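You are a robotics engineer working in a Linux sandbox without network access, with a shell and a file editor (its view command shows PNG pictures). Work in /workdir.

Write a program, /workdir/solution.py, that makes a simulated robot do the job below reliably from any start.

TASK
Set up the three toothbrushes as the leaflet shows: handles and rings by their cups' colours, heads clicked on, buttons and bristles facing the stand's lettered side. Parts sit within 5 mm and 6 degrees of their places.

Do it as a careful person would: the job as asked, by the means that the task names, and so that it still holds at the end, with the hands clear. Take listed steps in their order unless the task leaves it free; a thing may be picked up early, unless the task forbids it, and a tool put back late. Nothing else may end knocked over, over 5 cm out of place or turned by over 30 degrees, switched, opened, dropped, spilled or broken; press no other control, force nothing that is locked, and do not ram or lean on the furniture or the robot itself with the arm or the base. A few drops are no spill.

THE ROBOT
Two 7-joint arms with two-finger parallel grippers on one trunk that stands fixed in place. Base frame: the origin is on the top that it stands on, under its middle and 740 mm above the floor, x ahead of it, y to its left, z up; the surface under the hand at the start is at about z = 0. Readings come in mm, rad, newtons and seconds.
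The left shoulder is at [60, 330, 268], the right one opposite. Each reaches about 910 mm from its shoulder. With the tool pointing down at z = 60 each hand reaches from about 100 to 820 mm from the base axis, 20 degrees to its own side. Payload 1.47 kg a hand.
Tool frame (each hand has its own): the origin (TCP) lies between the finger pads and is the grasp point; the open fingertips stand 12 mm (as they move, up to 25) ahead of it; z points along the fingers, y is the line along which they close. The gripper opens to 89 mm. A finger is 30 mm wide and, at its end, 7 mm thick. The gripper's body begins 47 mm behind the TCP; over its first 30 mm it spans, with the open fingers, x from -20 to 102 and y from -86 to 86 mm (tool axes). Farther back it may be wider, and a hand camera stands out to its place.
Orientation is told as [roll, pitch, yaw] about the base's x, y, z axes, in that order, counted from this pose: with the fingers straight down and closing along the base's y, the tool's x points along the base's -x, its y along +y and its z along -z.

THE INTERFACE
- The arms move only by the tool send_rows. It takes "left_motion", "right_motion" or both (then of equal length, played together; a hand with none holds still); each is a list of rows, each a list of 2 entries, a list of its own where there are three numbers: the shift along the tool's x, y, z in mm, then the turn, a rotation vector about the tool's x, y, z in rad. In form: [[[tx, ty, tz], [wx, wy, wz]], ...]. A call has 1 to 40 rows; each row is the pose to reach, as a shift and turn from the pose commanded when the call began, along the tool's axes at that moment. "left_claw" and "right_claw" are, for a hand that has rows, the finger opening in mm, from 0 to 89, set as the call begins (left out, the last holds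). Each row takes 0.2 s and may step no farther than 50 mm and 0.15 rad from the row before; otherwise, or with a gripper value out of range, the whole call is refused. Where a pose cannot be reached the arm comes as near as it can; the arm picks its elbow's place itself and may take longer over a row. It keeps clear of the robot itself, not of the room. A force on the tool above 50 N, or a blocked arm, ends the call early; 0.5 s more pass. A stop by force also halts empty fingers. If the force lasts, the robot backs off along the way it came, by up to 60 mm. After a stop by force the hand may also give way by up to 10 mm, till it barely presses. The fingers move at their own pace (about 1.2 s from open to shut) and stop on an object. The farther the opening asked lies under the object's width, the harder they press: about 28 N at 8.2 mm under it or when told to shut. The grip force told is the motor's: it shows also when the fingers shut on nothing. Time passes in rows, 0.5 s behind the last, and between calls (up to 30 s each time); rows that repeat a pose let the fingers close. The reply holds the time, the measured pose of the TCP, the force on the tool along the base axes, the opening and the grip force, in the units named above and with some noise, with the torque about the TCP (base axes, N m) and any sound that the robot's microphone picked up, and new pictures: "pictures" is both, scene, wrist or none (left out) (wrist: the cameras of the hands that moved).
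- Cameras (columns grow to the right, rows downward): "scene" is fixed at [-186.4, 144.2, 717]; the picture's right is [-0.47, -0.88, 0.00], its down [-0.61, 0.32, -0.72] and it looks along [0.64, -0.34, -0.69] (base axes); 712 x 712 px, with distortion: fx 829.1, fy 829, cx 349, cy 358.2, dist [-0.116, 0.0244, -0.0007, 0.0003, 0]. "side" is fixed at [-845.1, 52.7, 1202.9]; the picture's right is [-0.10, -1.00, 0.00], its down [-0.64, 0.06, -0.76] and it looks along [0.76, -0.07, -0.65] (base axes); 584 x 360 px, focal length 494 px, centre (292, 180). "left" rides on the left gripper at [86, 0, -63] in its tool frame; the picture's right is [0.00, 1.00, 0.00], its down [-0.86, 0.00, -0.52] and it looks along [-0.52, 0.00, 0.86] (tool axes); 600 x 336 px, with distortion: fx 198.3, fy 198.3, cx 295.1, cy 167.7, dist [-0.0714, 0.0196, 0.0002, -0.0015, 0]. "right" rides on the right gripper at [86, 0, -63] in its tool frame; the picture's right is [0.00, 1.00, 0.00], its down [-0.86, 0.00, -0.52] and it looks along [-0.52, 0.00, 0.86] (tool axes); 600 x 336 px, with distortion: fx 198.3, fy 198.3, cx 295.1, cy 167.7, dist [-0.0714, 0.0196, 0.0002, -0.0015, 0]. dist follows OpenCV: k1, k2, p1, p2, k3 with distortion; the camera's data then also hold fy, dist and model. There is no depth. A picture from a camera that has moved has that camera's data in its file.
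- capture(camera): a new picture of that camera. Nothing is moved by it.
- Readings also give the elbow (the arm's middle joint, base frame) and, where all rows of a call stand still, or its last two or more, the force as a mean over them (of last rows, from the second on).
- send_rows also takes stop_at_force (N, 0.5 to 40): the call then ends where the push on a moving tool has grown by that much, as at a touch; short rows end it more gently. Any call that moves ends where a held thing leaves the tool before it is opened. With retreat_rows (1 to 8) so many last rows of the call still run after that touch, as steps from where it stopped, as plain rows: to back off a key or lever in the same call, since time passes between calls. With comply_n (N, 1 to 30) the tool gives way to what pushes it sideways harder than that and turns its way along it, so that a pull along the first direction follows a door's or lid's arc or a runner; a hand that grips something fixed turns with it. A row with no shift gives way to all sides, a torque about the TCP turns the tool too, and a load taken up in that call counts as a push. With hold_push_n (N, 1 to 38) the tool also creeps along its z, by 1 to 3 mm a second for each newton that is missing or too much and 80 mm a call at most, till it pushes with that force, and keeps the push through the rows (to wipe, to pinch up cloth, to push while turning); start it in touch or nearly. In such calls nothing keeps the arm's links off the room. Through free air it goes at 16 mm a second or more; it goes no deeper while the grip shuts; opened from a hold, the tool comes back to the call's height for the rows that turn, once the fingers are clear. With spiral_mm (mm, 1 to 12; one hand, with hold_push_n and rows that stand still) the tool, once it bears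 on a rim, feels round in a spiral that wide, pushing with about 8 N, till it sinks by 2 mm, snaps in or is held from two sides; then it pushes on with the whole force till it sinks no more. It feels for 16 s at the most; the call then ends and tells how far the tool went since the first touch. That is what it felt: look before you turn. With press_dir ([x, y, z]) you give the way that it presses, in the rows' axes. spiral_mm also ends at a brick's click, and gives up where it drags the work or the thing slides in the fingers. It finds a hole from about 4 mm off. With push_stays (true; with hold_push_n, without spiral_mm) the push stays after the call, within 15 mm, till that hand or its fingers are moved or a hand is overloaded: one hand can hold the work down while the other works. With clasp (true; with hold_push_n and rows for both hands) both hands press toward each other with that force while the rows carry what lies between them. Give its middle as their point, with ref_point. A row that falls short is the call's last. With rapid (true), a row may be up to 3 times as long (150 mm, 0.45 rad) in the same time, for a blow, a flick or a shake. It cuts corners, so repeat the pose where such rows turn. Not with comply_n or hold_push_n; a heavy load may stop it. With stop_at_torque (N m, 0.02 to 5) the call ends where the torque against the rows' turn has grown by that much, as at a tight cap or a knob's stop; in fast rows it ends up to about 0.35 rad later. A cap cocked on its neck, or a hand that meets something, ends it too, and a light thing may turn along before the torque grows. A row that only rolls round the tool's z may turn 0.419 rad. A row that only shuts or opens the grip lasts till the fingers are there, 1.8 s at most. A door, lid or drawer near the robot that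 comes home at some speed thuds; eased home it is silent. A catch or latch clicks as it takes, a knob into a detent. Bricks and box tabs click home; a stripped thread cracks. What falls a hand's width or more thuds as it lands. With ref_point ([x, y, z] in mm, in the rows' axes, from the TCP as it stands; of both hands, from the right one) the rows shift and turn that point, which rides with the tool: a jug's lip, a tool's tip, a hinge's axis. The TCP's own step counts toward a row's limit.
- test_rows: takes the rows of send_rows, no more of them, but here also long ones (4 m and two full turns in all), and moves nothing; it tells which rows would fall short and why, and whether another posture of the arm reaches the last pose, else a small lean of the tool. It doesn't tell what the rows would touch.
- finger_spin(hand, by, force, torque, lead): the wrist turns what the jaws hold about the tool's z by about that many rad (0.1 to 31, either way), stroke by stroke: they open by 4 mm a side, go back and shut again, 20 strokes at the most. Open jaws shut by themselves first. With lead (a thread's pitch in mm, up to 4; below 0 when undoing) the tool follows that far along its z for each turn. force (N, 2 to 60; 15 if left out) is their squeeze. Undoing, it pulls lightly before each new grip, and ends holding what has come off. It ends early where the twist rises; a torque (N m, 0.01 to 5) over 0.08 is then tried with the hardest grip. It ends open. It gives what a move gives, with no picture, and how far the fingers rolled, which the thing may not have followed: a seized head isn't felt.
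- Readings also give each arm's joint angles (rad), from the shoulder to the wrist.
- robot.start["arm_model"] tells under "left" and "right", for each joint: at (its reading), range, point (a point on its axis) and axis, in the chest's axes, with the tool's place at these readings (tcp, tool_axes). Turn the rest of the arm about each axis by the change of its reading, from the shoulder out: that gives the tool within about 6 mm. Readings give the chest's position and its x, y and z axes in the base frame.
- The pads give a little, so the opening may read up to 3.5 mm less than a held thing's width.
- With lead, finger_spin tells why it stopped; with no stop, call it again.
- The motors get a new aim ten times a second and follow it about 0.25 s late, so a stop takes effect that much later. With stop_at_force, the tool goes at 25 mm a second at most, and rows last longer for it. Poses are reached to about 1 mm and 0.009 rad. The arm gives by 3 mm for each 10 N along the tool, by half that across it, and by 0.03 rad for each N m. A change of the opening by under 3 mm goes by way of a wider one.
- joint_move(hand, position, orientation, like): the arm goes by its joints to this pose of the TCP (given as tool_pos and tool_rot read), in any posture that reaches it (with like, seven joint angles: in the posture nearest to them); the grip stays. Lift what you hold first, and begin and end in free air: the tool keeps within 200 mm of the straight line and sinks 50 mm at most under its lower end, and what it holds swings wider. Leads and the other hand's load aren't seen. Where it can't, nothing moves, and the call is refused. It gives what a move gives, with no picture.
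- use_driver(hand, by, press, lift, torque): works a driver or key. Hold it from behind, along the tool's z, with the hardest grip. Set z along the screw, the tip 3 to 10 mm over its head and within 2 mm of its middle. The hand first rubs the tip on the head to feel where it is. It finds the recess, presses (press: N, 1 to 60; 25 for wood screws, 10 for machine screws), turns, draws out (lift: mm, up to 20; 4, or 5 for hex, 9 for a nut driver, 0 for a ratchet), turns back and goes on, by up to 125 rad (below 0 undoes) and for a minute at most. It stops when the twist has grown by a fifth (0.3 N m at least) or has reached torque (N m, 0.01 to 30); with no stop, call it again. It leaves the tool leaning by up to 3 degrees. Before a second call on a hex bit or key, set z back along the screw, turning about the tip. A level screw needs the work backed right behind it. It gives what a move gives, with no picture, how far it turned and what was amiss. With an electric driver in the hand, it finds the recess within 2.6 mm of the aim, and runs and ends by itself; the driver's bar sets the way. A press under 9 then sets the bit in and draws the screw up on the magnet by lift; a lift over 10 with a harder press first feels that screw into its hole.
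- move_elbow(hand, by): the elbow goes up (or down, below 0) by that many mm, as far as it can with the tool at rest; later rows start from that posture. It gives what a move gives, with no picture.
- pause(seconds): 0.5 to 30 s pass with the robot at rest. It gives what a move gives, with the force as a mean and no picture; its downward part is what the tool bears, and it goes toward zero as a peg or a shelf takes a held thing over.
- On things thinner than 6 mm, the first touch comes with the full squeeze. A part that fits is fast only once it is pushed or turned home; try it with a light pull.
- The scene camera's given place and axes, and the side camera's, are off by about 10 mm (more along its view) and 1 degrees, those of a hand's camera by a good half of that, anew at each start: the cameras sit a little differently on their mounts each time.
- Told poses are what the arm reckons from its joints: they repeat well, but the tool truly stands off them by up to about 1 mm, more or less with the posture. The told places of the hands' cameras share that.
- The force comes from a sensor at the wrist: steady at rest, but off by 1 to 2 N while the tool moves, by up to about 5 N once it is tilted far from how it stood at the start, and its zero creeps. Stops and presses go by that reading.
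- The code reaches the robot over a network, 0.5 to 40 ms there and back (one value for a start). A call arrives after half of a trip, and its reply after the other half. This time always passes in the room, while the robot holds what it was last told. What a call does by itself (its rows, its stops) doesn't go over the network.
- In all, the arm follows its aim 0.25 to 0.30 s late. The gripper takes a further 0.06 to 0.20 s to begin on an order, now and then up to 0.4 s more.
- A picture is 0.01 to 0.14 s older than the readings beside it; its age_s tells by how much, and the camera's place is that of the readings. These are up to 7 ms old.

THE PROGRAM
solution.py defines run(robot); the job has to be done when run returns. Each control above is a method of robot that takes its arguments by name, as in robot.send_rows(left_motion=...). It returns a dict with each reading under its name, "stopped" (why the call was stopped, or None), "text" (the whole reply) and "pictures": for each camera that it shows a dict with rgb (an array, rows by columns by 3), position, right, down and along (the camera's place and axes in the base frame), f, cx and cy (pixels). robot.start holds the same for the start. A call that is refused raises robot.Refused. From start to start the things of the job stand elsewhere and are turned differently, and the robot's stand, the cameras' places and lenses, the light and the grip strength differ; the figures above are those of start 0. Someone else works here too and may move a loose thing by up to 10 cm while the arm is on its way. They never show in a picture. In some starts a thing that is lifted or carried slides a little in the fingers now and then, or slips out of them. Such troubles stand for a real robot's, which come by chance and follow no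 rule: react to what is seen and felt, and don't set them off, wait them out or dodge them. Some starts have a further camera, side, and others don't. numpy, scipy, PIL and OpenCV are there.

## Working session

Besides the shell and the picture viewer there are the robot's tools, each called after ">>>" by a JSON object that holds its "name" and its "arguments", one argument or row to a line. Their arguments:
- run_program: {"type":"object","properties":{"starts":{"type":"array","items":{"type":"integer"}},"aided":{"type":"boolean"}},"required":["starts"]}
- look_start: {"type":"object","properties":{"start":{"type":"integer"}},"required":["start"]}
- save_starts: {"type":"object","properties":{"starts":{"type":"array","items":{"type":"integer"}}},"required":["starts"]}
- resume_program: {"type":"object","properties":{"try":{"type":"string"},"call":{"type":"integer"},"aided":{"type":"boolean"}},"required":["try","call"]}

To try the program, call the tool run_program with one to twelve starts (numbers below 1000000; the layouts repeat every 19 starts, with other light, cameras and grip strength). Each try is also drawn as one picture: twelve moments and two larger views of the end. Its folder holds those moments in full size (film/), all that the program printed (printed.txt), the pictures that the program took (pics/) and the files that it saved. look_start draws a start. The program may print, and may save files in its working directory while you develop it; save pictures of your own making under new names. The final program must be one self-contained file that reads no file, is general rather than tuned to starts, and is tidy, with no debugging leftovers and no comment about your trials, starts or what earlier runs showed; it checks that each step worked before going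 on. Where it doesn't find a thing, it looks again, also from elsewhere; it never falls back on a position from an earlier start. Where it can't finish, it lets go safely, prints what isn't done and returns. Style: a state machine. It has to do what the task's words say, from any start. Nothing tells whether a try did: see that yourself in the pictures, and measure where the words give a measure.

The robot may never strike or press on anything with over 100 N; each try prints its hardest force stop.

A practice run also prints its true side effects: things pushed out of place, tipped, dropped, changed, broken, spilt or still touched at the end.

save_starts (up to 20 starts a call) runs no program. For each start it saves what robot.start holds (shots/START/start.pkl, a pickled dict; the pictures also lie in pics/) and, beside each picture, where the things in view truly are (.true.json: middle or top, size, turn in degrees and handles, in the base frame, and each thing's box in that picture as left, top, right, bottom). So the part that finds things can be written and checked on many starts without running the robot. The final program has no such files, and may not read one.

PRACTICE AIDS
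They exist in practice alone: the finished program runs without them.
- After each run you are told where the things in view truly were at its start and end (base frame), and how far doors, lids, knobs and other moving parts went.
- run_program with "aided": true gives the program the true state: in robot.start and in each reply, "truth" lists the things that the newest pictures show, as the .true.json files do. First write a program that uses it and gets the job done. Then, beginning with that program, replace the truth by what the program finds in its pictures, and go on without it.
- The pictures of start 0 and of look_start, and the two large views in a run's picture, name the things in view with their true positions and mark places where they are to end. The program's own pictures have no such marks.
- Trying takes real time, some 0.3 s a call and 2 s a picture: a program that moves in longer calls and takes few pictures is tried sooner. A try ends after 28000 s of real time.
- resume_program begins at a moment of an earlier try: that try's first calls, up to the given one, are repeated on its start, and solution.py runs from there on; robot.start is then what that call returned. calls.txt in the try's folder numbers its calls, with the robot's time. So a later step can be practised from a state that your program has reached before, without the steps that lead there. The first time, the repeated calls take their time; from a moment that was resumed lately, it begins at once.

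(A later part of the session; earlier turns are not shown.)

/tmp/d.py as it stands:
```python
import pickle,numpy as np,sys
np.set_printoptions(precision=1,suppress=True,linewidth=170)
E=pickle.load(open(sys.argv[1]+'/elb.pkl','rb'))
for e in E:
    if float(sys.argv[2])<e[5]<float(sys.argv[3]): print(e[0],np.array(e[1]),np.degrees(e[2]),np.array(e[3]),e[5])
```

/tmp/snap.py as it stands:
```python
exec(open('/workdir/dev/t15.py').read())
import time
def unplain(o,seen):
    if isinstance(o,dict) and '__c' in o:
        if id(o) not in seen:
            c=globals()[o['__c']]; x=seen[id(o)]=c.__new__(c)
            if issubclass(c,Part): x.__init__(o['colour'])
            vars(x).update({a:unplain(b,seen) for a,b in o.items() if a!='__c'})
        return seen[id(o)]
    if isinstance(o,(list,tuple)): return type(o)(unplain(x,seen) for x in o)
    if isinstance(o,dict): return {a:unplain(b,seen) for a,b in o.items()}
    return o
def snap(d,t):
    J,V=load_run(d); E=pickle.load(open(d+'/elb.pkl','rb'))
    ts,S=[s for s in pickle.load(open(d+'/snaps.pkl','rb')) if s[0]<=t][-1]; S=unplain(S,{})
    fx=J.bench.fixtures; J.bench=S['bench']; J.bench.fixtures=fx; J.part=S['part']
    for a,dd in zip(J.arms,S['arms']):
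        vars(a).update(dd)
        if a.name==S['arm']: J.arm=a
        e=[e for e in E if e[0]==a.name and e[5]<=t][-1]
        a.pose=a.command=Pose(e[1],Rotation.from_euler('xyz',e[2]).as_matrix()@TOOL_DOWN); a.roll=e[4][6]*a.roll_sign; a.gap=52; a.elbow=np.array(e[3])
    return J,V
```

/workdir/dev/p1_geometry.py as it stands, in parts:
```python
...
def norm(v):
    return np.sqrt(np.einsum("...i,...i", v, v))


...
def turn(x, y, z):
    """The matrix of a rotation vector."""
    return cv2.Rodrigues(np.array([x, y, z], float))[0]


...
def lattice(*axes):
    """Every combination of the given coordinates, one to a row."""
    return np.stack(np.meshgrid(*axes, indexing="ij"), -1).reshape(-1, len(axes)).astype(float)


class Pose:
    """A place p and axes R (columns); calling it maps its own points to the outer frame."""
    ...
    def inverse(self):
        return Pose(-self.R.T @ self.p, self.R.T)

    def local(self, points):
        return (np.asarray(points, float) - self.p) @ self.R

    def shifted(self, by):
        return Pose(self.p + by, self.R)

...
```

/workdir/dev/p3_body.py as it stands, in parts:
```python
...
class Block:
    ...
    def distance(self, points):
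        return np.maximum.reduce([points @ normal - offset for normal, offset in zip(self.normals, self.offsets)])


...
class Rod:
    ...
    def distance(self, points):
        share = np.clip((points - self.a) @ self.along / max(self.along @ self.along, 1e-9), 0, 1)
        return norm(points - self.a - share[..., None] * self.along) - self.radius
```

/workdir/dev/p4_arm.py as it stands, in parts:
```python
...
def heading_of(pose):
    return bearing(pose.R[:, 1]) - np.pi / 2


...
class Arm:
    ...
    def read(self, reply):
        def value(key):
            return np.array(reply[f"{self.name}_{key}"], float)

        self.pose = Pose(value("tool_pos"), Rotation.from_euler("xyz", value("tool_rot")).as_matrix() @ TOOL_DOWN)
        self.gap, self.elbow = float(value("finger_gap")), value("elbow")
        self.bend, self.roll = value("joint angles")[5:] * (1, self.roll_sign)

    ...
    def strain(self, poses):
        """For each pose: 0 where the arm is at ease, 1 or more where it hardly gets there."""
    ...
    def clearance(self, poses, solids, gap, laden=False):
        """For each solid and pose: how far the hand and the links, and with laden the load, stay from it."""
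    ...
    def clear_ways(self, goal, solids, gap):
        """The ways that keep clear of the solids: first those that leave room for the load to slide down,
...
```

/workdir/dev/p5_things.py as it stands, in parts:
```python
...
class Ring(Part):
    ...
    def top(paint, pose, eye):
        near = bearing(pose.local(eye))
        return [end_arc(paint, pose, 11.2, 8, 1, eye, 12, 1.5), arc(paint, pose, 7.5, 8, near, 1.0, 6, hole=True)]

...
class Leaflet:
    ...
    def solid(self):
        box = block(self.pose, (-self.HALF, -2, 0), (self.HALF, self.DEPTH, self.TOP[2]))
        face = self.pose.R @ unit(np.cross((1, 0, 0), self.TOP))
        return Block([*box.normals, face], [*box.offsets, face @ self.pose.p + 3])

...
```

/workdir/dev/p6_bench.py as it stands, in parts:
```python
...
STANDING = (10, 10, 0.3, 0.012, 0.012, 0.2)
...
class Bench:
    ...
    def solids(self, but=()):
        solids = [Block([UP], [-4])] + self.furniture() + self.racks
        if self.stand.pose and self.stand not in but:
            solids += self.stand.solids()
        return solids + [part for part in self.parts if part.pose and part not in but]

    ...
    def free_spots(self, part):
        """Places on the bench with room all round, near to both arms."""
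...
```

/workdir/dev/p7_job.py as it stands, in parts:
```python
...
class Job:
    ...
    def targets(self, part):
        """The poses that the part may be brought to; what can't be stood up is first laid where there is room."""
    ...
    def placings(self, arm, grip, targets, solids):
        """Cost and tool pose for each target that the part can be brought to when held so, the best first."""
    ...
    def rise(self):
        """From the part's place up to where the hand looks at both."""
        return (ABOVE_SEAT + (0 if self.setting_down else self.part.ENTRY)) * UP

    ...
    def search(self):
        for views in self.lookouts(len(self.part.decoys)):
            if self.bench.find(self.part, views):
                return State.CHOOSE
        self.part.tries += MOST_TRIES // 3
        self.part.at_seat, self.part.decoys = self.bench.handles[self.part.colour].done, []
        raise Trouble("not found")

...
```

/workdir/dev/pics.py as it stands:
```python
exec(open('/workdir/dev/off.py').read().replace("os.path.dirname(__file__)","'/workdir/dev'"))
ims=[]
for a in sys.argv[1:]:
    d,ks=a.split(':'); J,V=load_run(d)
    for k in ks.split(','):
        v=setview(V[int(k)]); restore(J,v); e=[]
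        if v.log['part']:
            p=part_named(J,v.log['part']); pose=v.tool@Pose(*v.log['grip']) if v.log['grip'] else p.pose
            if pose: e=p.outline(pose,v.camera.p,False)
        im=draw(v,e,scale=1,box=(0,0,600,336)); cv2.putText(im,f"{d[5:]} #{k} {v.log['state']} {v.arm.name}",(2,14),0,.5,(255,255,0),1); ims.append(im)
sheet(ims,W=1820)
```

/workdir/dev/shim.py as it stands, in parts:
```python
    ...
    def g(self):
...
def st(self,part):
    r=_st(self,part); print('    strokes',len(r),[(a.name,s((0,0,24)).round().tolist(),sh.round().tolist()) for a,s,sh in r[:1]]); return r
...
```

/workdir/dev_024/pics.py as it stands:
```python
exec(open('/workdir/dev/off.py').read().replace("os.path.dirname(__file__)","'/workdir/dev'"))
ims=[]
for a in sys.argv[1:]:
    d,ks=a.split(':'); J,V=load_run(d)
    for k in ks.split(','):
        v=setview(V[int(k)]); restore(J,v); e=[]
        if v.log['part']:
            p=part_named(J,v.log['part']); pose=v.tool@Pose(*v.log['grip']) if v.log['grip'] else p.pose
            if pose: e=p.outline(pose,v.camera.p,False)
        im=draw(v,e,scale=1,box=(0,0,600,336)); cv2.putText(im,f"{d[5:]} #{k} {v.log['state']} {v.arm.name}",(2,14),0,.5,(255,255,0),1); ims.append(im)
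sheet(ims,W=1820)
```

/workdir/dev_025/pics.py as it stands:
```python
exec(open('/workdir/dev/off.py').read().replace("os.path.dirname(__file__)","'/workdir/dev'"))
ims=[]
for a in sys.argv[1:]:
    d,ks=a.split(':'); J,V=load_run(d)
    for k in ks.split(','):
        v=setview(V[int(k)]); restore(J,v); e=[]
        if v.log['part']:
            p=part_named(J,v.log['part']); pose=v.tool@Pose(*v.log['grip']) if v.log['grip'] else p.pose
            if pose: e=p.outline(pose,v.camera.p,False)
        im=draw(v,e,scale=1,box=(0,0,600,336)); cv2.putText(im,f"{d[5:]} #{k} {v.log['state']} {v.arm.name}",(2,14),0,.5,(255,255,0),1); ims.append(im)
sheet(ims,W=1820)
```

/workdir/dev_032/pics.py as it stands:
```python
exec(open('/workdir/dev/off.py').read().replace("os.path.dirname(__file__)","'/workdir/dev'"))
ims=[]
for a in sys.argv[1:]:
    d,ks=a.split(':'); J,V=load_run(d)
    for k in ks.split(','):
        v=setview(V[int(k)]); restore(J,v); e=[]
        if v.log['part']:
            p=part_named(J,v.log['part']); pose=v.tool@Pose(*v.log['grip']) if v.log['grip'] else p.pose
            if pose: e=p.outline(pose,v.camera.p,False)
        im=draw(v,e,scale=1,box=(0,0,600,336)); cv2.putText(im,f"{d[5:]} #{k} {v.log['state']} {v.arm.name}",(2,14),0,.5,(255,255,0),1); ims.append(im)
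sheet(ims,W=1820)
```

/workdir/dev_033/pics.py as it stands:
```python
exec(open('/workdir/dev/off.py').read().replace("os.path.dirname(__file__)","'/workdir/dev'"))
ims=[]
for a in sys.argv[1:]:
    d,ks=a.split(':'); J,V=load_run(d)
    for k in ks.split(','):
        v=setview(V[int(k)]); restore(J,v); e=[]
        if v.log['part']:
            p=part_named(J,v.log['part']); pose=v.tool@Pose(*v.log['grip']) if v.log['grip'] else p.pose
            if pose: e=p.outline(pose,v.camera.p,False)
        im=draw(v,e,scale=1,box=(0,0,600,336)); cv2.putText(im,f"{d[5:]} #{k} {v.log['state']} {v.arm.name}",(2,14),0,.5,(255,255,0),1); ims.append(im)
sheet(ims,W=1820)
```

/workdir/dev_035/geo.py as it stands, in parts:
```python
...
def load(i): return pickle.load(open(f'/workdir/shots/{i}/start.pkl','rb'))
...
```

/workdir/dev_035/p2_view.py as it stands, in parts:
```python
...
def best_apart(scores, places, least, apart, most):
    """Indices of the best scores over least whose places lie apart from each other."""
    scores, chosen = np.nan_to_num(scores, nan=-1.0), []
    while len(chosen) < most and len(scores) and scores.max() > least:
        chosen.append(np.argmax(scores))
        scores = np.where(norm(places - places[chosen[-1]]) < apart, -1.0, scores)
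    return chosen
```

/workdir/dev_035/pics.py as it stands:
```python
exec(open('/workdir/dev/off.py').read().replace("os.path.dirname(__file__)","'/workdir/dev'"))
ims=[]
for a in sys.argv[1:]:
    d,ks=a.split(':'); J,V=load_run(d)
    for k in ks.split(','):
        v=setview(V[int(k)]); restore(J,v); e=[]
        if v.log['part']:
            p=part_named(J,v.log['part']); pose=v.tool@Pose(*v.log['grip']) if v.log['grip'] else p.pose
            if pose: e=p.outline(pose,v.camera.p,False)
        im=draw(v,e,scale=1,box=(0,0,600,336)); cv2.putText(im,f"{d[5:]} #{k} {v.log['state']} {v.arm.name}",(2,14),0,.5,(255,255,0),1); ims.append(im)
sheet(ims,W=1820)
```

```bash
cd /workdir; cat dev/x4.py | head -40; python3 - <<'EOF'
import pickle,numpy as np
np.set_printoptions(precision=1,suppress=True,linewidth=170)
W=pickle.load(open('runs/041_start181/why.pkl','rb'))
for w in W[::4]: print(w[0],w[1],w[2][:200].replace('\n',' | '),w[3][0][0],w[3][-1][0])
EOF
python3 /tmp/d.py runs/041_start181 828 862
```

```text
np.set_printoptions(precision=2,suppress=True,linewidth=200)
def run(robot):
    J=Job(robot); a=J.arms[1]; last={}
    sr=robot.send_rows
    def s2(**k):
        r=sr(**k); last['r']=r; return r
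    robot.send_rows=s2
    def rep(tag,r=None):
        r=r or last['r']; a.read(r); el=np.array(r['right_elbow']); e,w,b,roll=posture(a.shoulder,a.pose.p,a.pose.R)
        al=unit(w-a.shoulder); ac=unit(np.cross(UP,al)); up=np.cross(al,ac); q=el-a.shoulder
        print(f"{r['time']:6.1f} {tag} sw {np.degrees(np.arctan2(q@ac,q@up)):.0f} roll {roll:.2f} elz {el[2]:.0f}",np.array(r['right_joint angles']),a.pose.p-a.command.p)
    g=a.easy_pose(a.shoulder*FLAT+260*level(rad(55))+290*UP,2.5)
    P=stretch(a.command,g,30,a.spins(g)[0])
    for k in range(0,len(P),4): a.send(P[k:k+4]); rep('move')
    for k in range(3): a.send([a.command]*5); rep('still5')
    r=robot.move_elbow(hand='right',by=200); rep('elbow',r); print(r['text'][:300])
    for k in range(3): a.send([a.command]*5); rep('still5')
    for k in range(3): a.glide(a.command.shifted(-10*UP),2); rep('down')
    r=robot.move_elbow(hand='right',by=200); rep('elbow',r)
    for k in range(3): a.touch(a.command.shifted(10*UP),5); rep('touch')
    r=robot.move_elbow(hand='right',by=200); rep('elbow',r)
    g=a.easy_pose(a.shoulder*FLAT+330*level(rad(-20))+290*UP,2.5)
    P=stretch(a.command,g,30,a.spins(g)[0])
    for k in range(0,len(P),4): a.send(P[k:k+4]); rep('move')
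    for k in range(3): a.send([a.command]*10); rep('still10')
    r=robot.move_elbow(hand='right',by=200); rep('elbow',r); print(r['text'][:300])
    print(robot.test_rows(**a.rows([a.command.shifted(10*UP)]))['text'])
left 318.6 left hand would fall short: row 33, 34, 35, 36, 37 (row 33: the arm would meet the other arm; short by 31.0 mm and 0.0 rad; another posture of the arm reaches the last pose) [345.6 165.1 299.9] [ 215.8 -148.9   91.3]
left 424.2 left hand would fall short: row 10 (row 10: the arm would meet the other arm; short by 34.0 mm and 0.0 rad; no clear posture reaches the last pose from here; it does with the tool turned by [-0.244, 0 [ 277.8 -209.9  184.3] [ 263.3 -180.3   42.5]
left 424.2 left hand would fall short: row 11 (row 11: the arm would meet the other arm; short by 30.0 mm and 0.0 rad; no clear posture reaches the last pose from here; it does with the tool turned by [-0.244, 0 [ 277.8 -209.9  149.3] [ 280.7 -206.3   42.5]
left 476.3 left hand would fall short: row 9 (row 9: the arm would meet the other arm; short by 34.0 mm and 0.0 rad; no clear posture reaches the last pose from here; it does with the tool turned by [-0.244, 0.0 [ 278.1 -209.8  149.2] [ 263.4 -180.1   42.5]
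left 476.3 left hand would fall short: row 10 (row 10: the arm would meet the other arm; short by 30.0 mm and 0.0 rad; no clear posture reaches the last pose from here; it does with the tool turned by [-0.244, 0 [ 278.1 -209.8  184.2] [ 280.7 -206.1   42.5]
left 476.3 left hand would fall short: row 11 (row 11: the arm would meet the other arm; short by 26.0 mm and 0.0 rad; no clear posture reaches the last pose from here; it does with the tool turned by [-0.175, - [ 278.1 -209.8  149.2] [ 257.3 -149.5   42.5]
left 528.1 left hand would fall short: row 9 (row 9: the arm would meet the other arm; short by 26.0 mm and 0.0 rad; no clear posture reaches the last pose from here; it does with the tool turned by [-0.175, -0. [ 277.4 -210.6  149.2] [ 256.8 -150.8   42.5]
left 528.1 left hand would fall short: row 10 (row 10: the arm would meet the other arm; short by 31.0 mm and 0.0 rad; no clear posture reaches the last pose from here; it does with the tool turned by [-0.244, 0 [ 277.4 -210.6  184.2] [ 280.2 -207.3   42.5]
left [ 382.2 -155.4  182.7] [-0.5 -2.5 40.1] [168.9 202.8 514. ] 828.4
left [ 383.9 -156.8  187.7] [-0.1 -2.4 40.1] [171.1 201.1 513. ] 829.3
left [ 384.2 -157.   182.7] [-0.1 -2.4 40.1] [172.  201.  512.1] 831.2
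left [ 382.2 -156.9  215.7] [-0.6 -2.4 40.1] [165.1 207.1 518. ] 833.0
left [ 382.  -156.5  279.5] [-0.5 -2.4 40.1] [161.  210.  520.9] 840.0
left [ 335.9 -157.   326.7] [-0.6 -2.4 40.1] [139.9 219.9 533.1] 846.9
left [336.4 -91.5 329.1] [-0.6 -2.4 40.1] [106.2 269.  556. ] 854.1
left [270.9 -91.9 332.7] [-0.6 -2.5 40.1] [ 77.1 287.9 562.1] 861.2
```

```bash
cd /workdir; cat > /tmp/h.py <<'EOF'
exec(open('/tmp/snap.py').read())
J,V=snap('runs/041_start181',862)
part=J.part=J.bench.rings['teal']; a=J.arm=J.arms[0]; a.load=part; a.grip=Pose(*V[60].log['grip']); part.pose=None; part.held=True; a.gap=22
J.setting_down=True
print(a.grip.p,np.degrees(a.grip.tilt),a.pose.p,J.arms[1].pose.p)
print(J.bench.free_spots(part))
T=J.targets(part); print(len(T))
P=J.placings(a,a.grip,T,J.solids(a)); print(len(P))
poses=[t@a.grip.inverse() for t in T]
print('strain',a.strain(poses).round(1)); print('room',a.clearance(poses,J.solids(a),42).min(0).round()); print(a.clearance(poses,J.solids(a),42).argmin(0))
print([type(s).__name__ for s in J.solids(a)])
for c,p in P: print(c,p.p,len(list(a.clear_ways(p.shifted(J.rise()),J.solids(a),22))))
EOF
python3 /tmp/h.py; ls -t /tmp/*.py dev/*.py | head -12
```

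```text
[10.01  0.08 25.3 ] 177.43800613123813 [270.9 -91.9 332.7] [ 310.6 -629.3  299.7]
[[ 375. -350.    0.]
 [ 450. -400.    0.]
 [ 325. -425.    0.]
 [ 525. -450.    0.]]
92
0
strain [1.5 1.5 1.6 1.6 1.6 1.6 1.5 1.5 1.5 1.5 1.5 1.5 1.5 1.5 1.5 1.5 1.5 1.5 2.6 2.6 2.6 2.6 2.6 2.6 2.6 2.6 2.6 2.6 2.5 2.5 2.5 2.5 2.5 2.5 2.5 2.6 2.2 2.2 2.2 2.2 2.2 2.2
 2.2 2.2 2.2 2.2 2.2 2.2 2.2 2.2 2.2 2.2 2.2 2.2 3.6 3.7 3.7 3.7 3.7 3.7 3.7 3.7 3.6 3.6 3.6 3.6 3.6 3.6 3.6 3.6 3.6 3.6 6.4 1.4 2.  5.5 0.9 8.1 1.  0.9 4.1 7.2 4.7 0.9
 5.6 0.9 6.2 3.  7.4 2.1 1.9 8.2]
room [  11.   12.   12.   12.   11.   11.   10.   10.    9.    8.    8.    8.    8.    8.    9.    9.   10.   11.    2.    3.    3.    3.    2.    2.    2.    1.    1.    0.
   -0.   -0.   -0.   -0.    0.    1.    1.    2.   12.   12.   12.   12.   12.   11.   10.   10.    9.    9.    8.    8.    8.    9.    9.   10.   10.   11.    2.    3.
    3.    3.    3.    2.    2.    1.    1.    0.    0.   -0.   -0.   -0.    0.    1.    1.    2.  -86.  -86.  -86.  -86.  -86.  -86.  -86.  -86.  -86.  -86.  -86.  -86.
 -126.  -86.  -86.  -86. -134.  -86.  -86.  -86.]
[19 19 19 19 19 19 19 19 19 19 19 19 19 19 19 19 19 19 19 19 19 19 19 19 19 19 19 19 19 19 19 19 19 19 19 19 19 19 19 19 19 19 19 19 19 19 19 19 19 19 19 19 19 19 19 19
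 19 19 19 19 19 19 19 19 19 19 19 19 19 19 19 19  1  1  1  1  1  1  1  1  1  1  1  1 26  1  1  1  1  1  1  1]
['Block', 'Block', 'Block', 'Block', 'Block', 'Rod', 'Block', 'Block', 'Rod', 'Rod', 'Block', 'Block', 'Block', 'Block', 'Block', 'Block', 'Block', 'Handle', 'Handle', 'Handle', 'Ring', 'Ring', 'Head', 'Head', 'Head', 'Rod', 'Rod', 'Rod', 'Rod', 'Rod']
/tmp/h.py
dev/p7_job.py
dev/p6_bench.py
dev/p3_body.py
/tmp/e.py
/tmp/t6.py
dev/p4_arm.py
dev/p5_things.py
/tmp/e4.py
/tmp/exp.py
/tmp/t5.py
dev/shim.py
```

```bash
cd /workdir; cat > /tmp/h.py <<'EOF'
exec(open('/tmp/snap.py').read())
seen={}
for d in sorted(glob.glob('runs/0[34]*_start*'))[::-1]:
    i=int(d.split('start')[-1])%19
    if i in seen or not os.path.exists(d+'/snaps.pkl'): continue
    S=pickle.load(open(d+'/snaps.pkl','rb'))
    if not S: continue
    seen[i]=1
    b=unplain(S[0][1],{})['bench']; part=b.parts[0]
    spots = lattice(np.arange(150, 650, 25), np.arange(-450, 451, 25), (4,))
    tall = [solid.distance(spots) - 90 for solid in b.columns + b.fixtures]
    walls = [wall.distance(spots) - 180 for wall in b.walls[:3]]
    rest = [solid.distance(spots) for solid in b.solids([part])[1:]]
    room = np.min([-b.top.distance(spots), *tall, *walls, *rest], 0)
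    scores = np.minimum(room, 120) - norm(spots - (330, 0, 0)) / 8
    f=lambda K:' '.join(f"({spots[k,0]:.0f},{spots[k,1]:.0f}):{room[k]:.0f}" for k in K)
    print(i,f(best_apart(scores+100,spots,0,90,4)),'|',*[f(best_apart((scores+100)*(c.distance(spots)<555),spots,0,90,2))+' |' for c in b.columns])
EOF
python3 /tmp/h.py; cat /tmp/exp.py | head -50
```

```text
15 (300,-25):120 (300,-125):120 (350,-275):119 (450,-275):119 | (300,-25):120 (300,-125):120 | (300,-25):120 (300,-125):120 |
14 (275,0):119 (300,-100):120 (275,100):116 (300,-200):118 | (275,0):119 (300,-100):120 | (275,0):119 (300,-100):120 |
13 (350,-400):126 (450,-425):125 (400,-50):60 (400,-325):86 | (400,-50):60 (225,-75):59 | (350,-400):126 (450,-425):125 |
12 (250,-150):92 (325,-400):119 (500,-450):126 (350,50):58 | (250,-150):92 (350,50):58 | (250,-150):92 (325,-400):119 |
11 (325,-425):127 (500,-400):122 (425,-450):139 (425,0):71 | (425,0):71 (225,-25):69 | (325,-425):127 (500,-400):122 |
10 (325,-425):127 (450,-425):124 (275,-225):66 (550,-450):99 | (275,-225):66 (225,175):58 | (325,-425):127 (450,-425):124 |
8 (275,-25):97 (275,-125):97 (325,50):68 (325,-300):96 | (275,-25):97 (275,-125):97 | (275,-25):97 (275,-125):97 |
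7 (450,-350):118 (375,-400):119 (525,-400):132 (250,-50):75 | (250,-50):75 (300,175):60 | (450,-350):118 (375,-400):119 |
9 (325,-450):132 (275,125):58 (425,-125):56 (550,-450):98 | (275,125):58 (425,-125):56 | (325,-450):132 (275,125):58 |
6 (350,-325):131 (425,-375):139 (325,-425):126 (500,-425):121 | (450,-100):67 (225,-75):62 | (350,-325):131 (425,-375):139 |
5 (350,-300):134 (400,-375):152 (325,-425):126 (475,-425):134 | (325,-225):89 (275,0):60 | (350,-300):134 (400,-375):152 |
4 (300,0):120 (300,-100):120 (300,-200):118 (350,-275):125 | (300,0):120 (300,-100):120 | (300,0):120 (300,-100):120 |
3 (300,225):107 (300,0):81 (325,-300):95 (300,-450):113 | (300,225):107 (300,0):81 | (300,225):107 (300,0):81 |
2 (325,-450):125 (550,-450):125 (225,-25):69 (500,-175):79 | (225,-25):69 (375,100):56 | (325,-450):125 (550,-450):125 |
1 (300,200):118 (250,50):93 (325,300):95 (300,-450):113 | (300,200):118 (250,50):93 | (300,200):118 (250,50):93 |
0 (250,-75):92 (350,-350):127 (450,-375):129 (325,-450):136 | (250,-75):92 (300,-150):67 | (250,-75):92 (350,-350):127 |
18 (300,225):107 (325,25):81 (300,-450):113 (475,-175):83 | (300,225):107 (325,25):81 | (300,225):107 (325,25):81 |
17 (325,-25):89 (450,-375):121 (375,-425):121 (500,-450):139 | (325,-25):89 (400,-75):67 | (325,-25):89 (450,-375):121 |
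16 (300,0):120 (300,-100):120 (300,-200):118 (300,100):100 | (300,0):120 (300,-100):120 | (300,0):120 (300,-100):120 |
def run(robot):
    J=G['job']=Job(robot); arm=J.arms[1]
    def ring():
        r=arm.send([arm.command],pictures='wrist'); T=[t for t in r['truth'] if t['name']=='pink ring']
        return np.array(T[0]['centre'],float) if T else None
    c=np.array([451.,-356,4])
    heading=rad(-100); d=level(heading); side=np.cross(UP,d)
    arm.set_gap(0)
    arm.glide(Pose((*c[:2],250),aim(rad(100))),30); arm.glide(Pose((*c[:2],250),aim(rad(180))),30); arm.glide(Pose((*c[:2],250),aim(rad(-100))),30)
    arm.glide(Pose((*c[:2],200),aim(heading,rad(-30))),30)
    for k,(lean,off,lat,gap) in enumerate([(-45,0,0,0),(-45,0,1.5,0),(-45,0,-1.5,0),(-45,0,3,0),(-45,0,-3,0),(-45,-3,0,0),(-45,3,0,0),(-60,0,0,0),(-60,0,2,0),(-60,0,-2,0),(-45,0,8.5,10),(-45,0,11,10),(-45,0,6,10),(-25,0,2,0),(-25,0,-2,0)]):
        arm.set_gap(gap)
        start=tips_at(c+off*d+lat*side+6*UP,heading,rad(lean),gap)
        arm.glide(start.shifted(45*UP),30)
        hit=arm.touch(start.shifted(-9*UP),3,2.5); z=arm.pose.p[2]-start.p[2]+2
        arm.glide(arm.command.shifted(-UP))
        r=arm.send(stretch(arm.command,arm.command.shifted(12*d),3.0),pressing=True,stop_at_force=15,comply_n=6); arm.command=arm.pose
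        f2=r['right_ft_force']; z2=arm.pose.p[2]-start.p[2]+2
        arm.glide(arm.command.shifted(45*UP),15)
        n=ring(); n=c if n is None else n
        print(lean,off,lat,gap,'hit',hit,'dz %.1f %.1f'%(z,z2),'F',f2,'along %.0f side %.0f up %.0f'%((n-c)@d,(n-c)@side,n[2]-4)); c=n
```

```bash
cd /workdir; grep -v '^\.\.\.\.' runs/040_start2/printed.txt | head -18; python3 /tmp/d.py runs/041_start183 690 760 | awk '{print}' | head -20; grep -v '^\.\.\.\.' runs/041_start183/printed.txt | grep -E 'nudge|FORCED|stopped|\): '; python3 /tmp/d.py runs/041_start181 430 450;  python3 /tmp/d.py runs/041_start182 365 395
```

```text
-45 0 0 0 hit False dz -6.6 -6.8 F [-0.5, -0.3, 3.1] along 13 side 0 up 0
-45 0 1.5 0 hit True dz -2.1 -3.2 F [-0.2, -0.7, -1.0] along 9 side 2 up 0
-45 0 -1.5 0 hit False dz -6.5 -6.8 F [0.2, -1.1, 2.4] along 13 side -2 up 0
-45 0 3 0 hit True dz -1.3 -2.0 F [-0.3, -0.6, 0.1] along 9 side 4 up 0
-45 0 -3 0 hit False dz -6.6 -6.8 F [0.5, 0.4, 4.3] along 13 side -4 up 0
-45 -3 0 0 hit False dz -6.6 -6.6 F [0.3, -0.6, 1.9] along 10 side -0 up 0
-45 3 0 0 hit True dz -6.2 -6.5 F [-0.2, -1.2, 0.1] along 15 side -0 up 0
-60 0 0 0 hit True dz -4.7 -5.0 F [-0.3, -0.4, 2.3] along 13 side 0 up 0
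-60 0 2 0 hit True dz -1.3 -2.2 F [-0.4, -0.7, -1.5] along 11 side 2 up 0
-60 0 -2 0 hit True dz -5.0 -4.7 F [0.3, -0.2, 2.0] along 13 side -2 up 0
-45 0 8.5 10 hit False dz -7.3 -8.2 F [0.0, 0.0, 2.2] along 13 side 0 up 0
-45 0 11 10 hit False dz -6.6 -7.4 F [-0.2, 0.0, 0.2] along 12 side 3 up 0
-45 0 6 10 hit False dz -7.0 -7.5 F [-0.6, 0.2, 1.7] along 12 side -3 up 0
-25 0 2 0 hit True dz -3.4 -4.8 F [0.0, 0.1, -0.2] along 10 side 2 up 0
-25 0 -2 0 hit True dz -3.6 -4.8 F [0.0, 0.1, -0.3] along 9 side -1 up 0
right [ 434.7 -249.5  259.8] [   0.    -0.1 -168.1] [  16.9 -314.1  562. ] 690.6
right [ 434.7 -249.5  260. ] [   0.1   -0.1 -168.2] [  16.9 -314.1  562. ] 691.4
right [ 434.7 -249.5  260. ] [   0.1    0.  -168.2] [  16.9 -314.1  562. ] 692.1
right [ 434.  -248.8  260.2] [   0.1    0.1 -114.2] [  17.9 -326.   563. ] 694.3
right [ 434.  -249.2  259.9] [  0.2   0.  -53.4] [  20.1 -338.9  562.9] 696.5
right [ 434.  -249.3  259.9] [  0.2   0.  -53.4] [  20.1 -338.9  562.9] 697.2
right [ 434.  -249.3  259.9] [  0.2   0.  -53.4] [  20.1 -338.9  562.9] 698.0
right [ 434.  -249.2  259.8] [  0.2   0.  -53.4] [  20.1 -338.9  562.9] 702.0
right [ 422.9 -260.3  259.6] [   0.2    0.  -107.3] [   4.1 -326.   560.1] 704.1
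right [ 409.6 -271.7  259.9] [   0.1   -0.3 -168.7] [ -12.1 -308.   555.8] 706.3
right [ 396.1 -283.8  259.7] [  0.1   0.1 129.7] [ -28. -276.  547.] 708.6
right [ 383.7 -295.7  260.3] [ 0.   0.2 68. ] [ -37.9 -236.   533.2] 710.7
right [ 378.2 -300.2  148.8] [-0.2  0.  44.9] [ -11. -301.  556.] 713.9
right [ 378.1 -300.   149.1] [-0.3 -0.1 45. ] [ -11.9 -300.9  554.8] 714.6
right [ 368.4 -461.   300.4] [ 0.2  0.  33.9] [ -26.  -297.9  551.2] 721.5
right [ 358.7 -581.6  299.9] [ 0.2  0.  25.4] [  22.  -320.1  563.1] 722.8
left [346.2 165.3 299.8] [ 0.1 -0.1 35.5] [-23.1 380.  550. ] 726.0
left [365.   84.6 300.2] [ 0.1 -4.9 28.5] [ 21.2 349.9 562. ] 727.9
left [ 439.2 -243.9  298.8] [ -0.2 -24.8   0. ] [175.9 149.1 474.1] 731.1
left [ 439.8 -244.4  107.8] [ -0.2 -24.9   0. ] [198.  134.9 446.1] 733.6
      ! 280.1 stopped in row 2 (right hand): the force on the tool passed its limit at 50 N (the readings are from after the stop); th
pick (yellow ring): stopped in row 2 (right hand): the force on the tool passed its limit at 50 N (the readings are from after the stop); the commanded pose is now the measured one
pick (yellow ring): the fingers didn't close on it
search (yellow ring): not found
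    FORCED DROP on plate teal ring [ 26.3 -40.7   0. ]
place (teal ring): something fell
[715s/788] nudge teal ring
left [ 278.  -210.   149.4] [-0.2  0.1 45.3] [171.9 187.1 503.9] 430.9
left [ 338.1 -149.8  107.2] [  0.2 -25.   40. ] [167.1 166.  492.1] 432.9
left [ 336.9 -149.7   44.9] [  0.2 -25.   40. ] [179.8 147.  469.9] 438.9
left [ 306.6 -222.9   45.4] [  0.2 -24.9  40. ] [184.  105.9 419.9] 445.2
left [ 306.5 -222.7  110.1] [  0.2 -24.9  40. ] [175.2 119.2 442.9] 447.0
left [ 305.1 -223.4  259.8] [ -0.1 -14.1  21.6] [165.9 173.  497.9] 449.2
left [307.  -13.2 300.5] [-0.4  0.2 48.7] [ 43.9 325.  565.2] 369.8
left [325.8 283.2 301.4] [ 0.  -0.3 55.5] [-81.1 409.9 518. ] 372.1
right [ 233.5 -537.   299.5] [ 0.  -0.1 15.5] [ -97.  -268.   513.2] 374.4
right [ 324.3 -494.2  300.3] [ 0.2 10.8 58.4] [ -54.2 -314.1  543. ] 376.6
right [ 403.9 -438.5  300. ] [  0.1  22.8 107.7] [ -50.  -332.9  545. ] 378.7
right [ 442.  -368.7  300. ] [  0.   34.7 156.8] [ -96.  -375.9  517.1] 380.8
right [ 432.6 -285.4  300.2] [  -0.1   47.  -153.7] [-107.9 -499.1  446.9] 382.9
right [ 386.4 -189.9  300.3] [   0.7   58.9 -104.2] [ -63.9 -512.   468. ] 386.7
right [ 356.8 -139.2  168. ] [ -0.3  65.2 -80.3] [  88.9 -336.1  563.9] 390.3
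right [ 357.5 -139.4  102.5] [ -0.2  65.1 -80.2] [ 152.  -324.9  550.9] 391.3
```

```bash
cd /workdir; grep -v '^\.\.\.\.' runs/041_start183/printed.txt | sed -n '/locate yellow ring/,/not found/p' | cut -c1-150 | head -50; python3 /tmp/d.py runs/041_start183 262 300
```

```text
[263s/370] locate yellow ring
    #29 yellow ring STANDING a=1.00 d=[ 3.3 -0.5  0. ] err [-0.7  2.1  0.1] tilt 0.3/0
[271s/377] pick yellow ring
    hover right ([40.0, -36.0], 1.0)  roll 2.78 unreachable 0
    #30 yellow ring STANDING a=1.00 d=[-0.8 -0.1  0. ] err [-1.5  2.   0.1] tilt 0.3/0
      ! 280.1 stopped in row 2 (right hand): the force on the tool passed its limit at 50 N (the readings are from after the stop); th
pick (yellow ring): stopped in row 2 (right hand): the force on the tool passed its limit at 50 N (the readings are from after the stop); the commande
[280s/387] recover yellow ring
[289s/394] locate yellow ring
[289s/394] pick yellow ring
    hover right ([0.0, -24.0], 1.0)  roll 3.0 unreachable 0
    #31 yellow ring STANDING a=0.17 d=[ 2.2  4.3 -0. ] err [-5.3 19.3  0.1] tilt 0.3/0
    #32 yellow ring STANDING a=0.10 d=[-4.  -1.5 -0. ] err [-11.5  13.5   0.1] tilt 0.3/0
    #33 yellow ring STANDING a=0.21 d=[ 0.3  5.  -0. ] err [-7.2 20.   0.1] tilt 0.3/0
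    find [31, 32, 33] [ 193.1 -242.7    4.1] err [0.1 2.3 0.1] tilt 0.1/0
[330s/431] locate yellow ring
    #34 yellow ring STANDING a=1.00 d=[-0.3  0.   0. ] err [-0.2  2.3  0.2] tilt 0.2/0
[334s/435] pick yellow ring
    hover right ([20.0, -36.0], 1.0)  roll 2.83 unreachable 0
    #35 yellow ring STANDING a=1.00 d=[-0.1  0.3  0. ] err [-0.3  2.6  0.2] tilt 0.3/0
pick (yellow ring): the fingers didn't close on it
[344s/446] recover yellow ring
[353s/452] locate yellow ring
[353s/452] pick yellow ring
    hover right ([220.0, 36.0], 1.0)  roll -0.39 unreachable 1
    #36 yellow ring STANDING a=0.00 d=[0. 0. 0.] err [61.7  9.6  0.2] tilt 0.3/0
    #37 yellow ring STANDING a=0.00 d=[0. 0. 0.] err [61.7  9.6  0.2] tilt 0.3/0
    #38 yellow ring STANDING a=0.00 d=[0. 0. 0.] err [61.7  9.6  0.2] tilt 0.3/0
    find [36, 37, 38] [ 127.9 -253.9    4.1] err [-3.1 -1.9  0.1] tilt 0.2/0
[383s/480] locate yellow ring
    #39 yellow ring STANDING a=0.53 d=[ 3.8 -0.1 -0. ] err [ 0.6 -2.1  0.1] tilt 0.2/0
    #40 yellow ring STANDING a=0.60 d=[-1.6  6.   0. ] err [-4.7  4.1  0.1] tilt 0.2/0
    #41 yellow ring STANDING a=0.60 d=[-2.8  6.8  0. ] err [-5.9  4.9  0.1] tilt 0.2/0
    find [39, 40, 41] False
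[395s/492] search yellow ring
    find [42, 43, 44] False
    find [45, 46, 47] False
    find [48, 49, 50] False
    find [51, 52, 53] False
    find [54, 55, 56] False
    find [] False
    find [57, 58, 59] False
search (yellow ring): not found
right [ 492.2 -273.6  202.6] [ 0.2  0.1 42.4] [  89.  -327.9  563.9] 262.3
right [ 492.2 -273.6  202.5] [ 0.3  0.1 42.5] [  89.  -327.9  563.9] 263.1
right [ 492.2 -273.6  202.5] [ 0.2  0.1 42.5] [  89.  -327.9  563.9] 265.1
right [ 183.2 -229.7  238.4] [-0.5 30.  64.9] [ -84. -387.  522.] 267.3
right [ 181.9 -229.    91.9] [ 0.4 30.3 65.1] [  -3.  -364.9  556.9] 269.8
right [ 181.9 -229.    91.8] [ 0.3 30.1 65.1] [  -3.9 -366.1  557. ] 270.6
right [ 186.3 -222.3   94.9] [-0.2 35.9 84.7] [   9.9 -354.   560. ] 273.4
right [ 186.4 -222.3   95. ] [-0.2 35.8 84.7] [   9.  -353.9  559.8] 274.2
right [ 186.4 -222.3   94.9] [-0.2 35.8 84.7] [   9.  -353.9  559.8] 275.5
right [ 186.1 -222.6   30.5] [ 0.4 36.2 85.5] [  67.9 -299.9  564. ] 278.6
right [ 186.9 -221.9   31.3] [ 0.2 36.1 85.4] [  68. -301.  564.] 280.1
right [ 186.  -223.    31.1] [ 0.2 36.1 85.4] [  67. -301.  564.] 285.9
right [ 186.  -222.8   95.6] [ 0.3 36.  85.4] [   8.1 -352.8  560. ] 289.4
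right [ 186.8 -228.9   96.1] [ 0.  24.1 45.2] [ -32.  -372.9  548. ] 292.6
right [ 186.8 -228.9   95.4] [ 0.  24.1 45.2] [ -31.1 -373.1  548. ] 293.3
right [ 186.8 -228.9   95.4] [ 0.  24.1 45.2] [ -31.1 -373.1  548. ] 294.1
right [ 217.3 -189.6  199.9] [ 0.2 24.  83.4] [ -56.2 -388.   535.8] 296.4
right [ 257.2 -136.8  199.3] [  0.3  24.2 144.3] [ -41.9 -426.   531.1] 298.6
```

```bash
cd /workdir; cat > /tmp/st.py <<'EOF'
import re,glob,collections
C=collections.defaultdict(lambda:collections.Counter()); bad=[]
for d in sorted(glob.glob('runs/0[2-4]*_start*')):
    L=[l for l in open(d+'/printed.txt').read().split('\n') if not l.startswith('....')]
    for i,l in enumerate(L):
        if re.search(r'\] pick \w+ ring',l):
            blk=[]
            for m in L[i+1:i+14]:
                if m.startswith('[') : blk.append(m); break
                blk.append(m)
            t='\n'.join(blk); h=re.search(r'hover \w+ \(\[(\S+), (\S+)\], 1.0\) (down)?',t)
            e=re.findall(r'STANDING a=\S+ d=\[.*?\] err (\[.*?\]) tilt (\S+)/(\d+)',t)
            if not h or not e or int(e[-1][2]) not in (0,180): continue
            r='ok' if 'place' in blk[-1] else 'fail' if 'pick (' in t else 'other'
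            C[float(h[2])][r]+=1
            if r=='fail': bad.append((d,h[2],e[-1][0],re.search(r'pick \(.*?\): (.{0,70})',t)[1]))
for k in sorted(C): print(k,dict(C[k]))
for b in bad: print(*b)
EOF
python3 /tmp/st.py; python3 dev/pics.py runs/041_start183:30,31,35,39,40,41
```

```text
-36.0 {'ok': 9, 'fail': 2}
-24.0 {'ok': 11, 'other': 2}
-12.0 {'ok': 25, 'fail': 2, 'other': 1}
0.0 {'ok': 96, 'fail': 6, 'other': 2}
12.0 {'fail': 2, 'ok': 1}
24.0 {'ok': 9, 'other': 1}
36.0 {'ok': 10, 'other': 2}
runs/032_start36 -12.0 [-0.8  0.6  0.1] the fingers didn't close on it
runs/032_start37 0.0 [-1.9  1.4  0.1] the fingers met something on the way down
runs/032_start38 0.0 [0.4 0.2 0.1] the fingers didn't close on it
runs/032_start40 0.0 [0.6 0.1 0. ] the fingers met something on the way down
runs/032_start43 0.0 [-0.9  0.7  0.1] stopped in row 3 (left hand): the force on the tool passed its limit a
runs/035_start159 0.0 [-1.5  0.3  0.2] the fingers didn't close on it
runs/036_start174 12.0 [ 0.3 -0.4 -0. ] the fingers met something on the way down
runs/036_start174 12.0 [ 0.5 -0.4 -0.1] the fingers met something on the way down
runs/036_start175 -12.0 [0.3 0.1 0.1] the fingers didn't close on it
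runs/036_start175 0.0 [-0.9  1.7  0.2] the fingers met something on the way down
runs/041_start183 -36.0 [-1.5  2.   0.1] stopped in row 2 (right hand): the force on the tool passed its limit 
runs/041_start183 -36.0 [-0.3  2.6  0.2] the fingers didn't close on it
```

View /tmp/a.png

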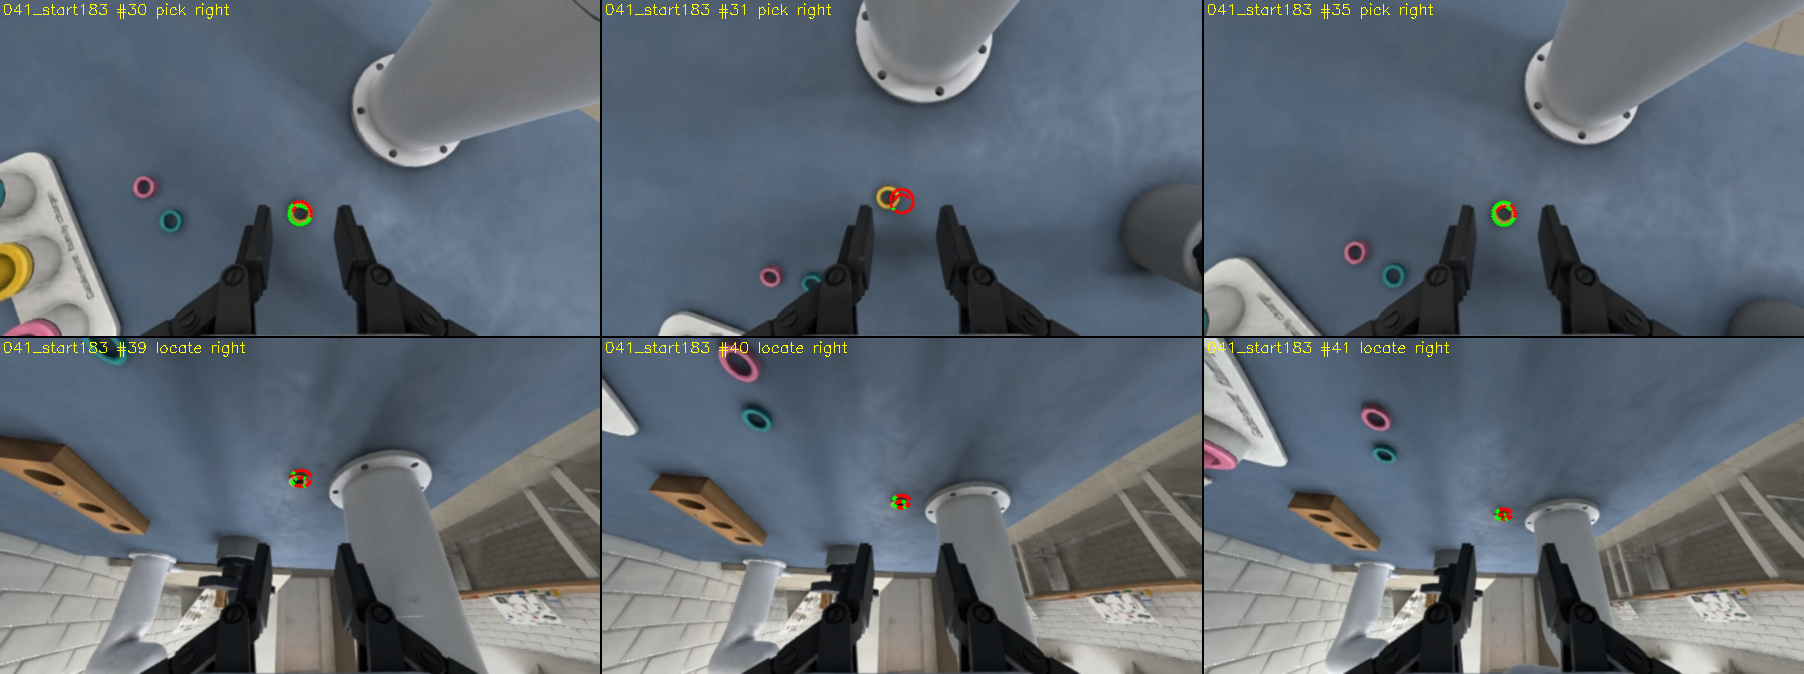

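```bash
cd /workdir; cat > /tmp/st2.py <<'EOF'
exec(open('/tmp/snap.py').read())
import re
for d in sorted(glob.glob('runs/0[34]*_start*')):
    if not os.path.exists(d+'/log.pkl'): continue
    L=[l for l in open(d+'/printed.txt').read().split('\n') if not l.startswith('....')]
    LOG=None
    for i,l in enumerate(L):
        if re.search(r'\] pick \w+ ring',l):
            blk=[]
            for m in L[i+1:i+14]:
                blk.append(m)
                if m.startswith('['): break
            t='\n'.join(blk); h=re.search(r'hover (\w+) \(\[(\S+), (\S+)\], 1.0\) (down)?',t)
            e=re.findall(r'#(\d+) (\w+ ring) STANDING a=\S+ d=\[.*?\] err (\[.*?\]) tilt (\S+)/(\d+)',t)
            if not h or not e or int(e[-1][4]) not in (0,180): continue
            r='ok' if 'place' in blk[-1] else 'fail' if 'pick (' in t else 'other'
            if r=='fail' or r=='ok' and abs(float(h[3]))>30:
                LOG=LOG or pickle.load(open(d+'/log.pkl','rb')); g=LOG[int(e[-1][0])]; p=g['parts'][e[-1][1]][0]; T=Pose(*g['tool']); st=Pose(*g['stand'][:2])
                err=np.array(e[-1][2][1:-1].split(),float); hd=heading_of(T)
                E=pickle.load(open(d+'/elb.pkl','rb')); nx=[x for x in E if x[5]>g['time']][:3]
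                print(d[5:],r,h[1],h[3],'ring',p.round(),'in stand',st.local(p).round()[:2],'err along/side',(turn(0,0,hd).T@err)[:2].round(1),'z',[round(x[1][2],1) for x in nx[1:]],(re.search(r'pick \(.*?\): (.{0,30})',t) or [0,''])[1])
EOF
python3 /tmp/st2.py
```

```text
032_start36 ok right 36.0 ring [ 210. -326.    0.] in stand [-32. 186.] err along/side [-0.5 -0.1] z [29.8, 29.9] 
032_start36 fail left -12.0 ring [ 334. -297.    0.] in stand [-139.  115.] err along/side [0.5 0.8] z [28.5, 28.6] the fingers didn't close on it
032_start37 fail right 0.0 ring [ 341. -210.    0.] in stand [117.  41.] err along/side [1.7 1.6] z [72.3, 72.4] the fingers met something on t
032_start38 fail left 0.0 ring [ 228. -176.    0.] in stand [  90. -198.] err along/side [ 0.2 -0.4] z [25.8, 25.8] the fingers didn't close on it
032_start40 fail right 0.0 ring [ 351. -293.    0.] in stand [-100.   54.] err along/side [ 0.6 -0.2] z [72.7, 72.8] the fingers met something on t
032_start41 ok left 36.0 ring [ 87. 184.   0.] in stand [-223. -369.] err along/side [2.  0.7] z [30.3, 30.2] 
032_start41 ok left 36.0 ring [ 78. 180.   0.] in stand [-218. -378.] err along/side [1.8 0.4] z [30.1, 30.1] 
032_start42 ok left -36.0 ring [168. 268.   0.] in stand [ 215. -145.] err along/side [-0.5  1. ] z [29.7, 29.6] 
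032_start43 fail left 0.0 ring [203.  58.   0.] in stand [-32. 172.] err along/side [1.1 0.3] z [26.2, 27.1] stopped in row 3 (left hand): 
032_start44 ok right 36.0 ring [ 122. -209.   -0.] in stand [  70. -245.] err along/side [0.7 1.1] z [29.9, 29.8] 
032_start44 ok right 36.0 ring [  90. -177.    0.] in stand [  31. -267.] err along/side [0.5 0.5] z [29.9, 29.9] 
034_start100 ok right 36.0 ring [ 130. -167.    0.] in stand [-168.  -22.] err along/side [-0.   0.6] z [30.0, 30.0] 
034_start101 ok right -36.0 ring [ 123. -207.    0.] in stand [  67. -244.] err along/side [ 2.8 -0.4] z [30.0, 30.0] 
034_start119 ok right 36.0 ring [ 132. -168.    0.] in stand [-167.  -24.] err along/side [1.1 1.1] z [29.9, 29.8] 
034_start138 ok right 36.0 ring [ 130. -169.    0.] in stand [-169.  -23.] err along/side [ 2.  -0.6] z [30.2, 30.2] 
035_start150 ok right -36.0 ring [ 208. -325.   -0.] in stand [-28. 186.] err along/side [1.5 0.6] z [29.8, 29.9] 
035_start156 ok left -36.0 ring [169. 269.   0.] in stand [ 215. -143.] err along/side [-0.5 -0.1] z [29.7, 29.7] 
035_start157 ok right -36.0 ring [ 205. -257.    0.] in stand [-123. -130.] err along/side [ 1.6 -0.9] z [30.0, 29.7] 
035_start159 fail left 0.0 ring [ 260. -155.    0.] in stand [  2. 145.] err along/side [1.4 0.6] z [26.1, 26.0] the fingers didn't close on it
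035_start160 ok left -36.0 ring [ 55. 178.   0.] in stand [289.  -6.] err along/side [ 0.5 -0.2] z [30.3, 30.2] 
036_start174 fail left 12.0 ring [ 363. -166.    8.] in stand [ 83. -46.] err along/side [ 0.3 -0.4] z [62.7, 62.9] the fingers met something on t
036_start174 fail left 12.0 ring [ 363. -166.    8.] in stand [ 83. -46.] err along/side [ 0.5 -0.4] z [63.0, 300.1] the fingers met something on t
036_start175 fail left -12.0 ring [246. 181.   0.] in stand [192. -28.] err along/side [0.1 0.3] z [28.4, 28.4] the fingers didn't close on it
036_start175 ok left -36.0 ring [187. 217.   0.] in stand [226. -88.] err along/side [1.1 0.2] z [30.9, 30.4] 
036_start175 ok left -36.0 ring [170. 270.  -0.] in stand [ 216. -140.] err along/side [-0.1  0. ] z [30.4, 30.5] 
036_start175 fail left 0.0 ring [433. 192.   0.] in stand [22. 54.] err along/side [ 1.9 -0.1] z [63.9, 64.0] the fingers met something on t
036_start179 ok left -36.0 ring [355. 239.   0.] in stand [-11. -61.] err along/side [-1.  -0.7] z [30.0, 30.1] 
041_start181 ok left 36.0 ring [ 346. -192.   10.] in stand [ 86. -44.] err along/side [-0.1 -0.3] z [39.3, 39.4] 
041_start183 fail right -36.0 ring [ 186. -230.    0.] in stand [ -83. -265.] err along/side [1.9 1.7] z [30.5, 31.3] stopped in row 2 (right hand):
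041_start183 fail right -36.0 ring [ 193. -243.    0.] in stand [ -68. -264.] err along/side [2.2 1.4] z [30.7, 30.6] the fingers didn't close on it
041_start184 ok right 36.0 ring [ 173. -332.    0.] in stand [-126. -258.] err along/side [-0.5 -1. ] z [30.0, 30.0] 
```

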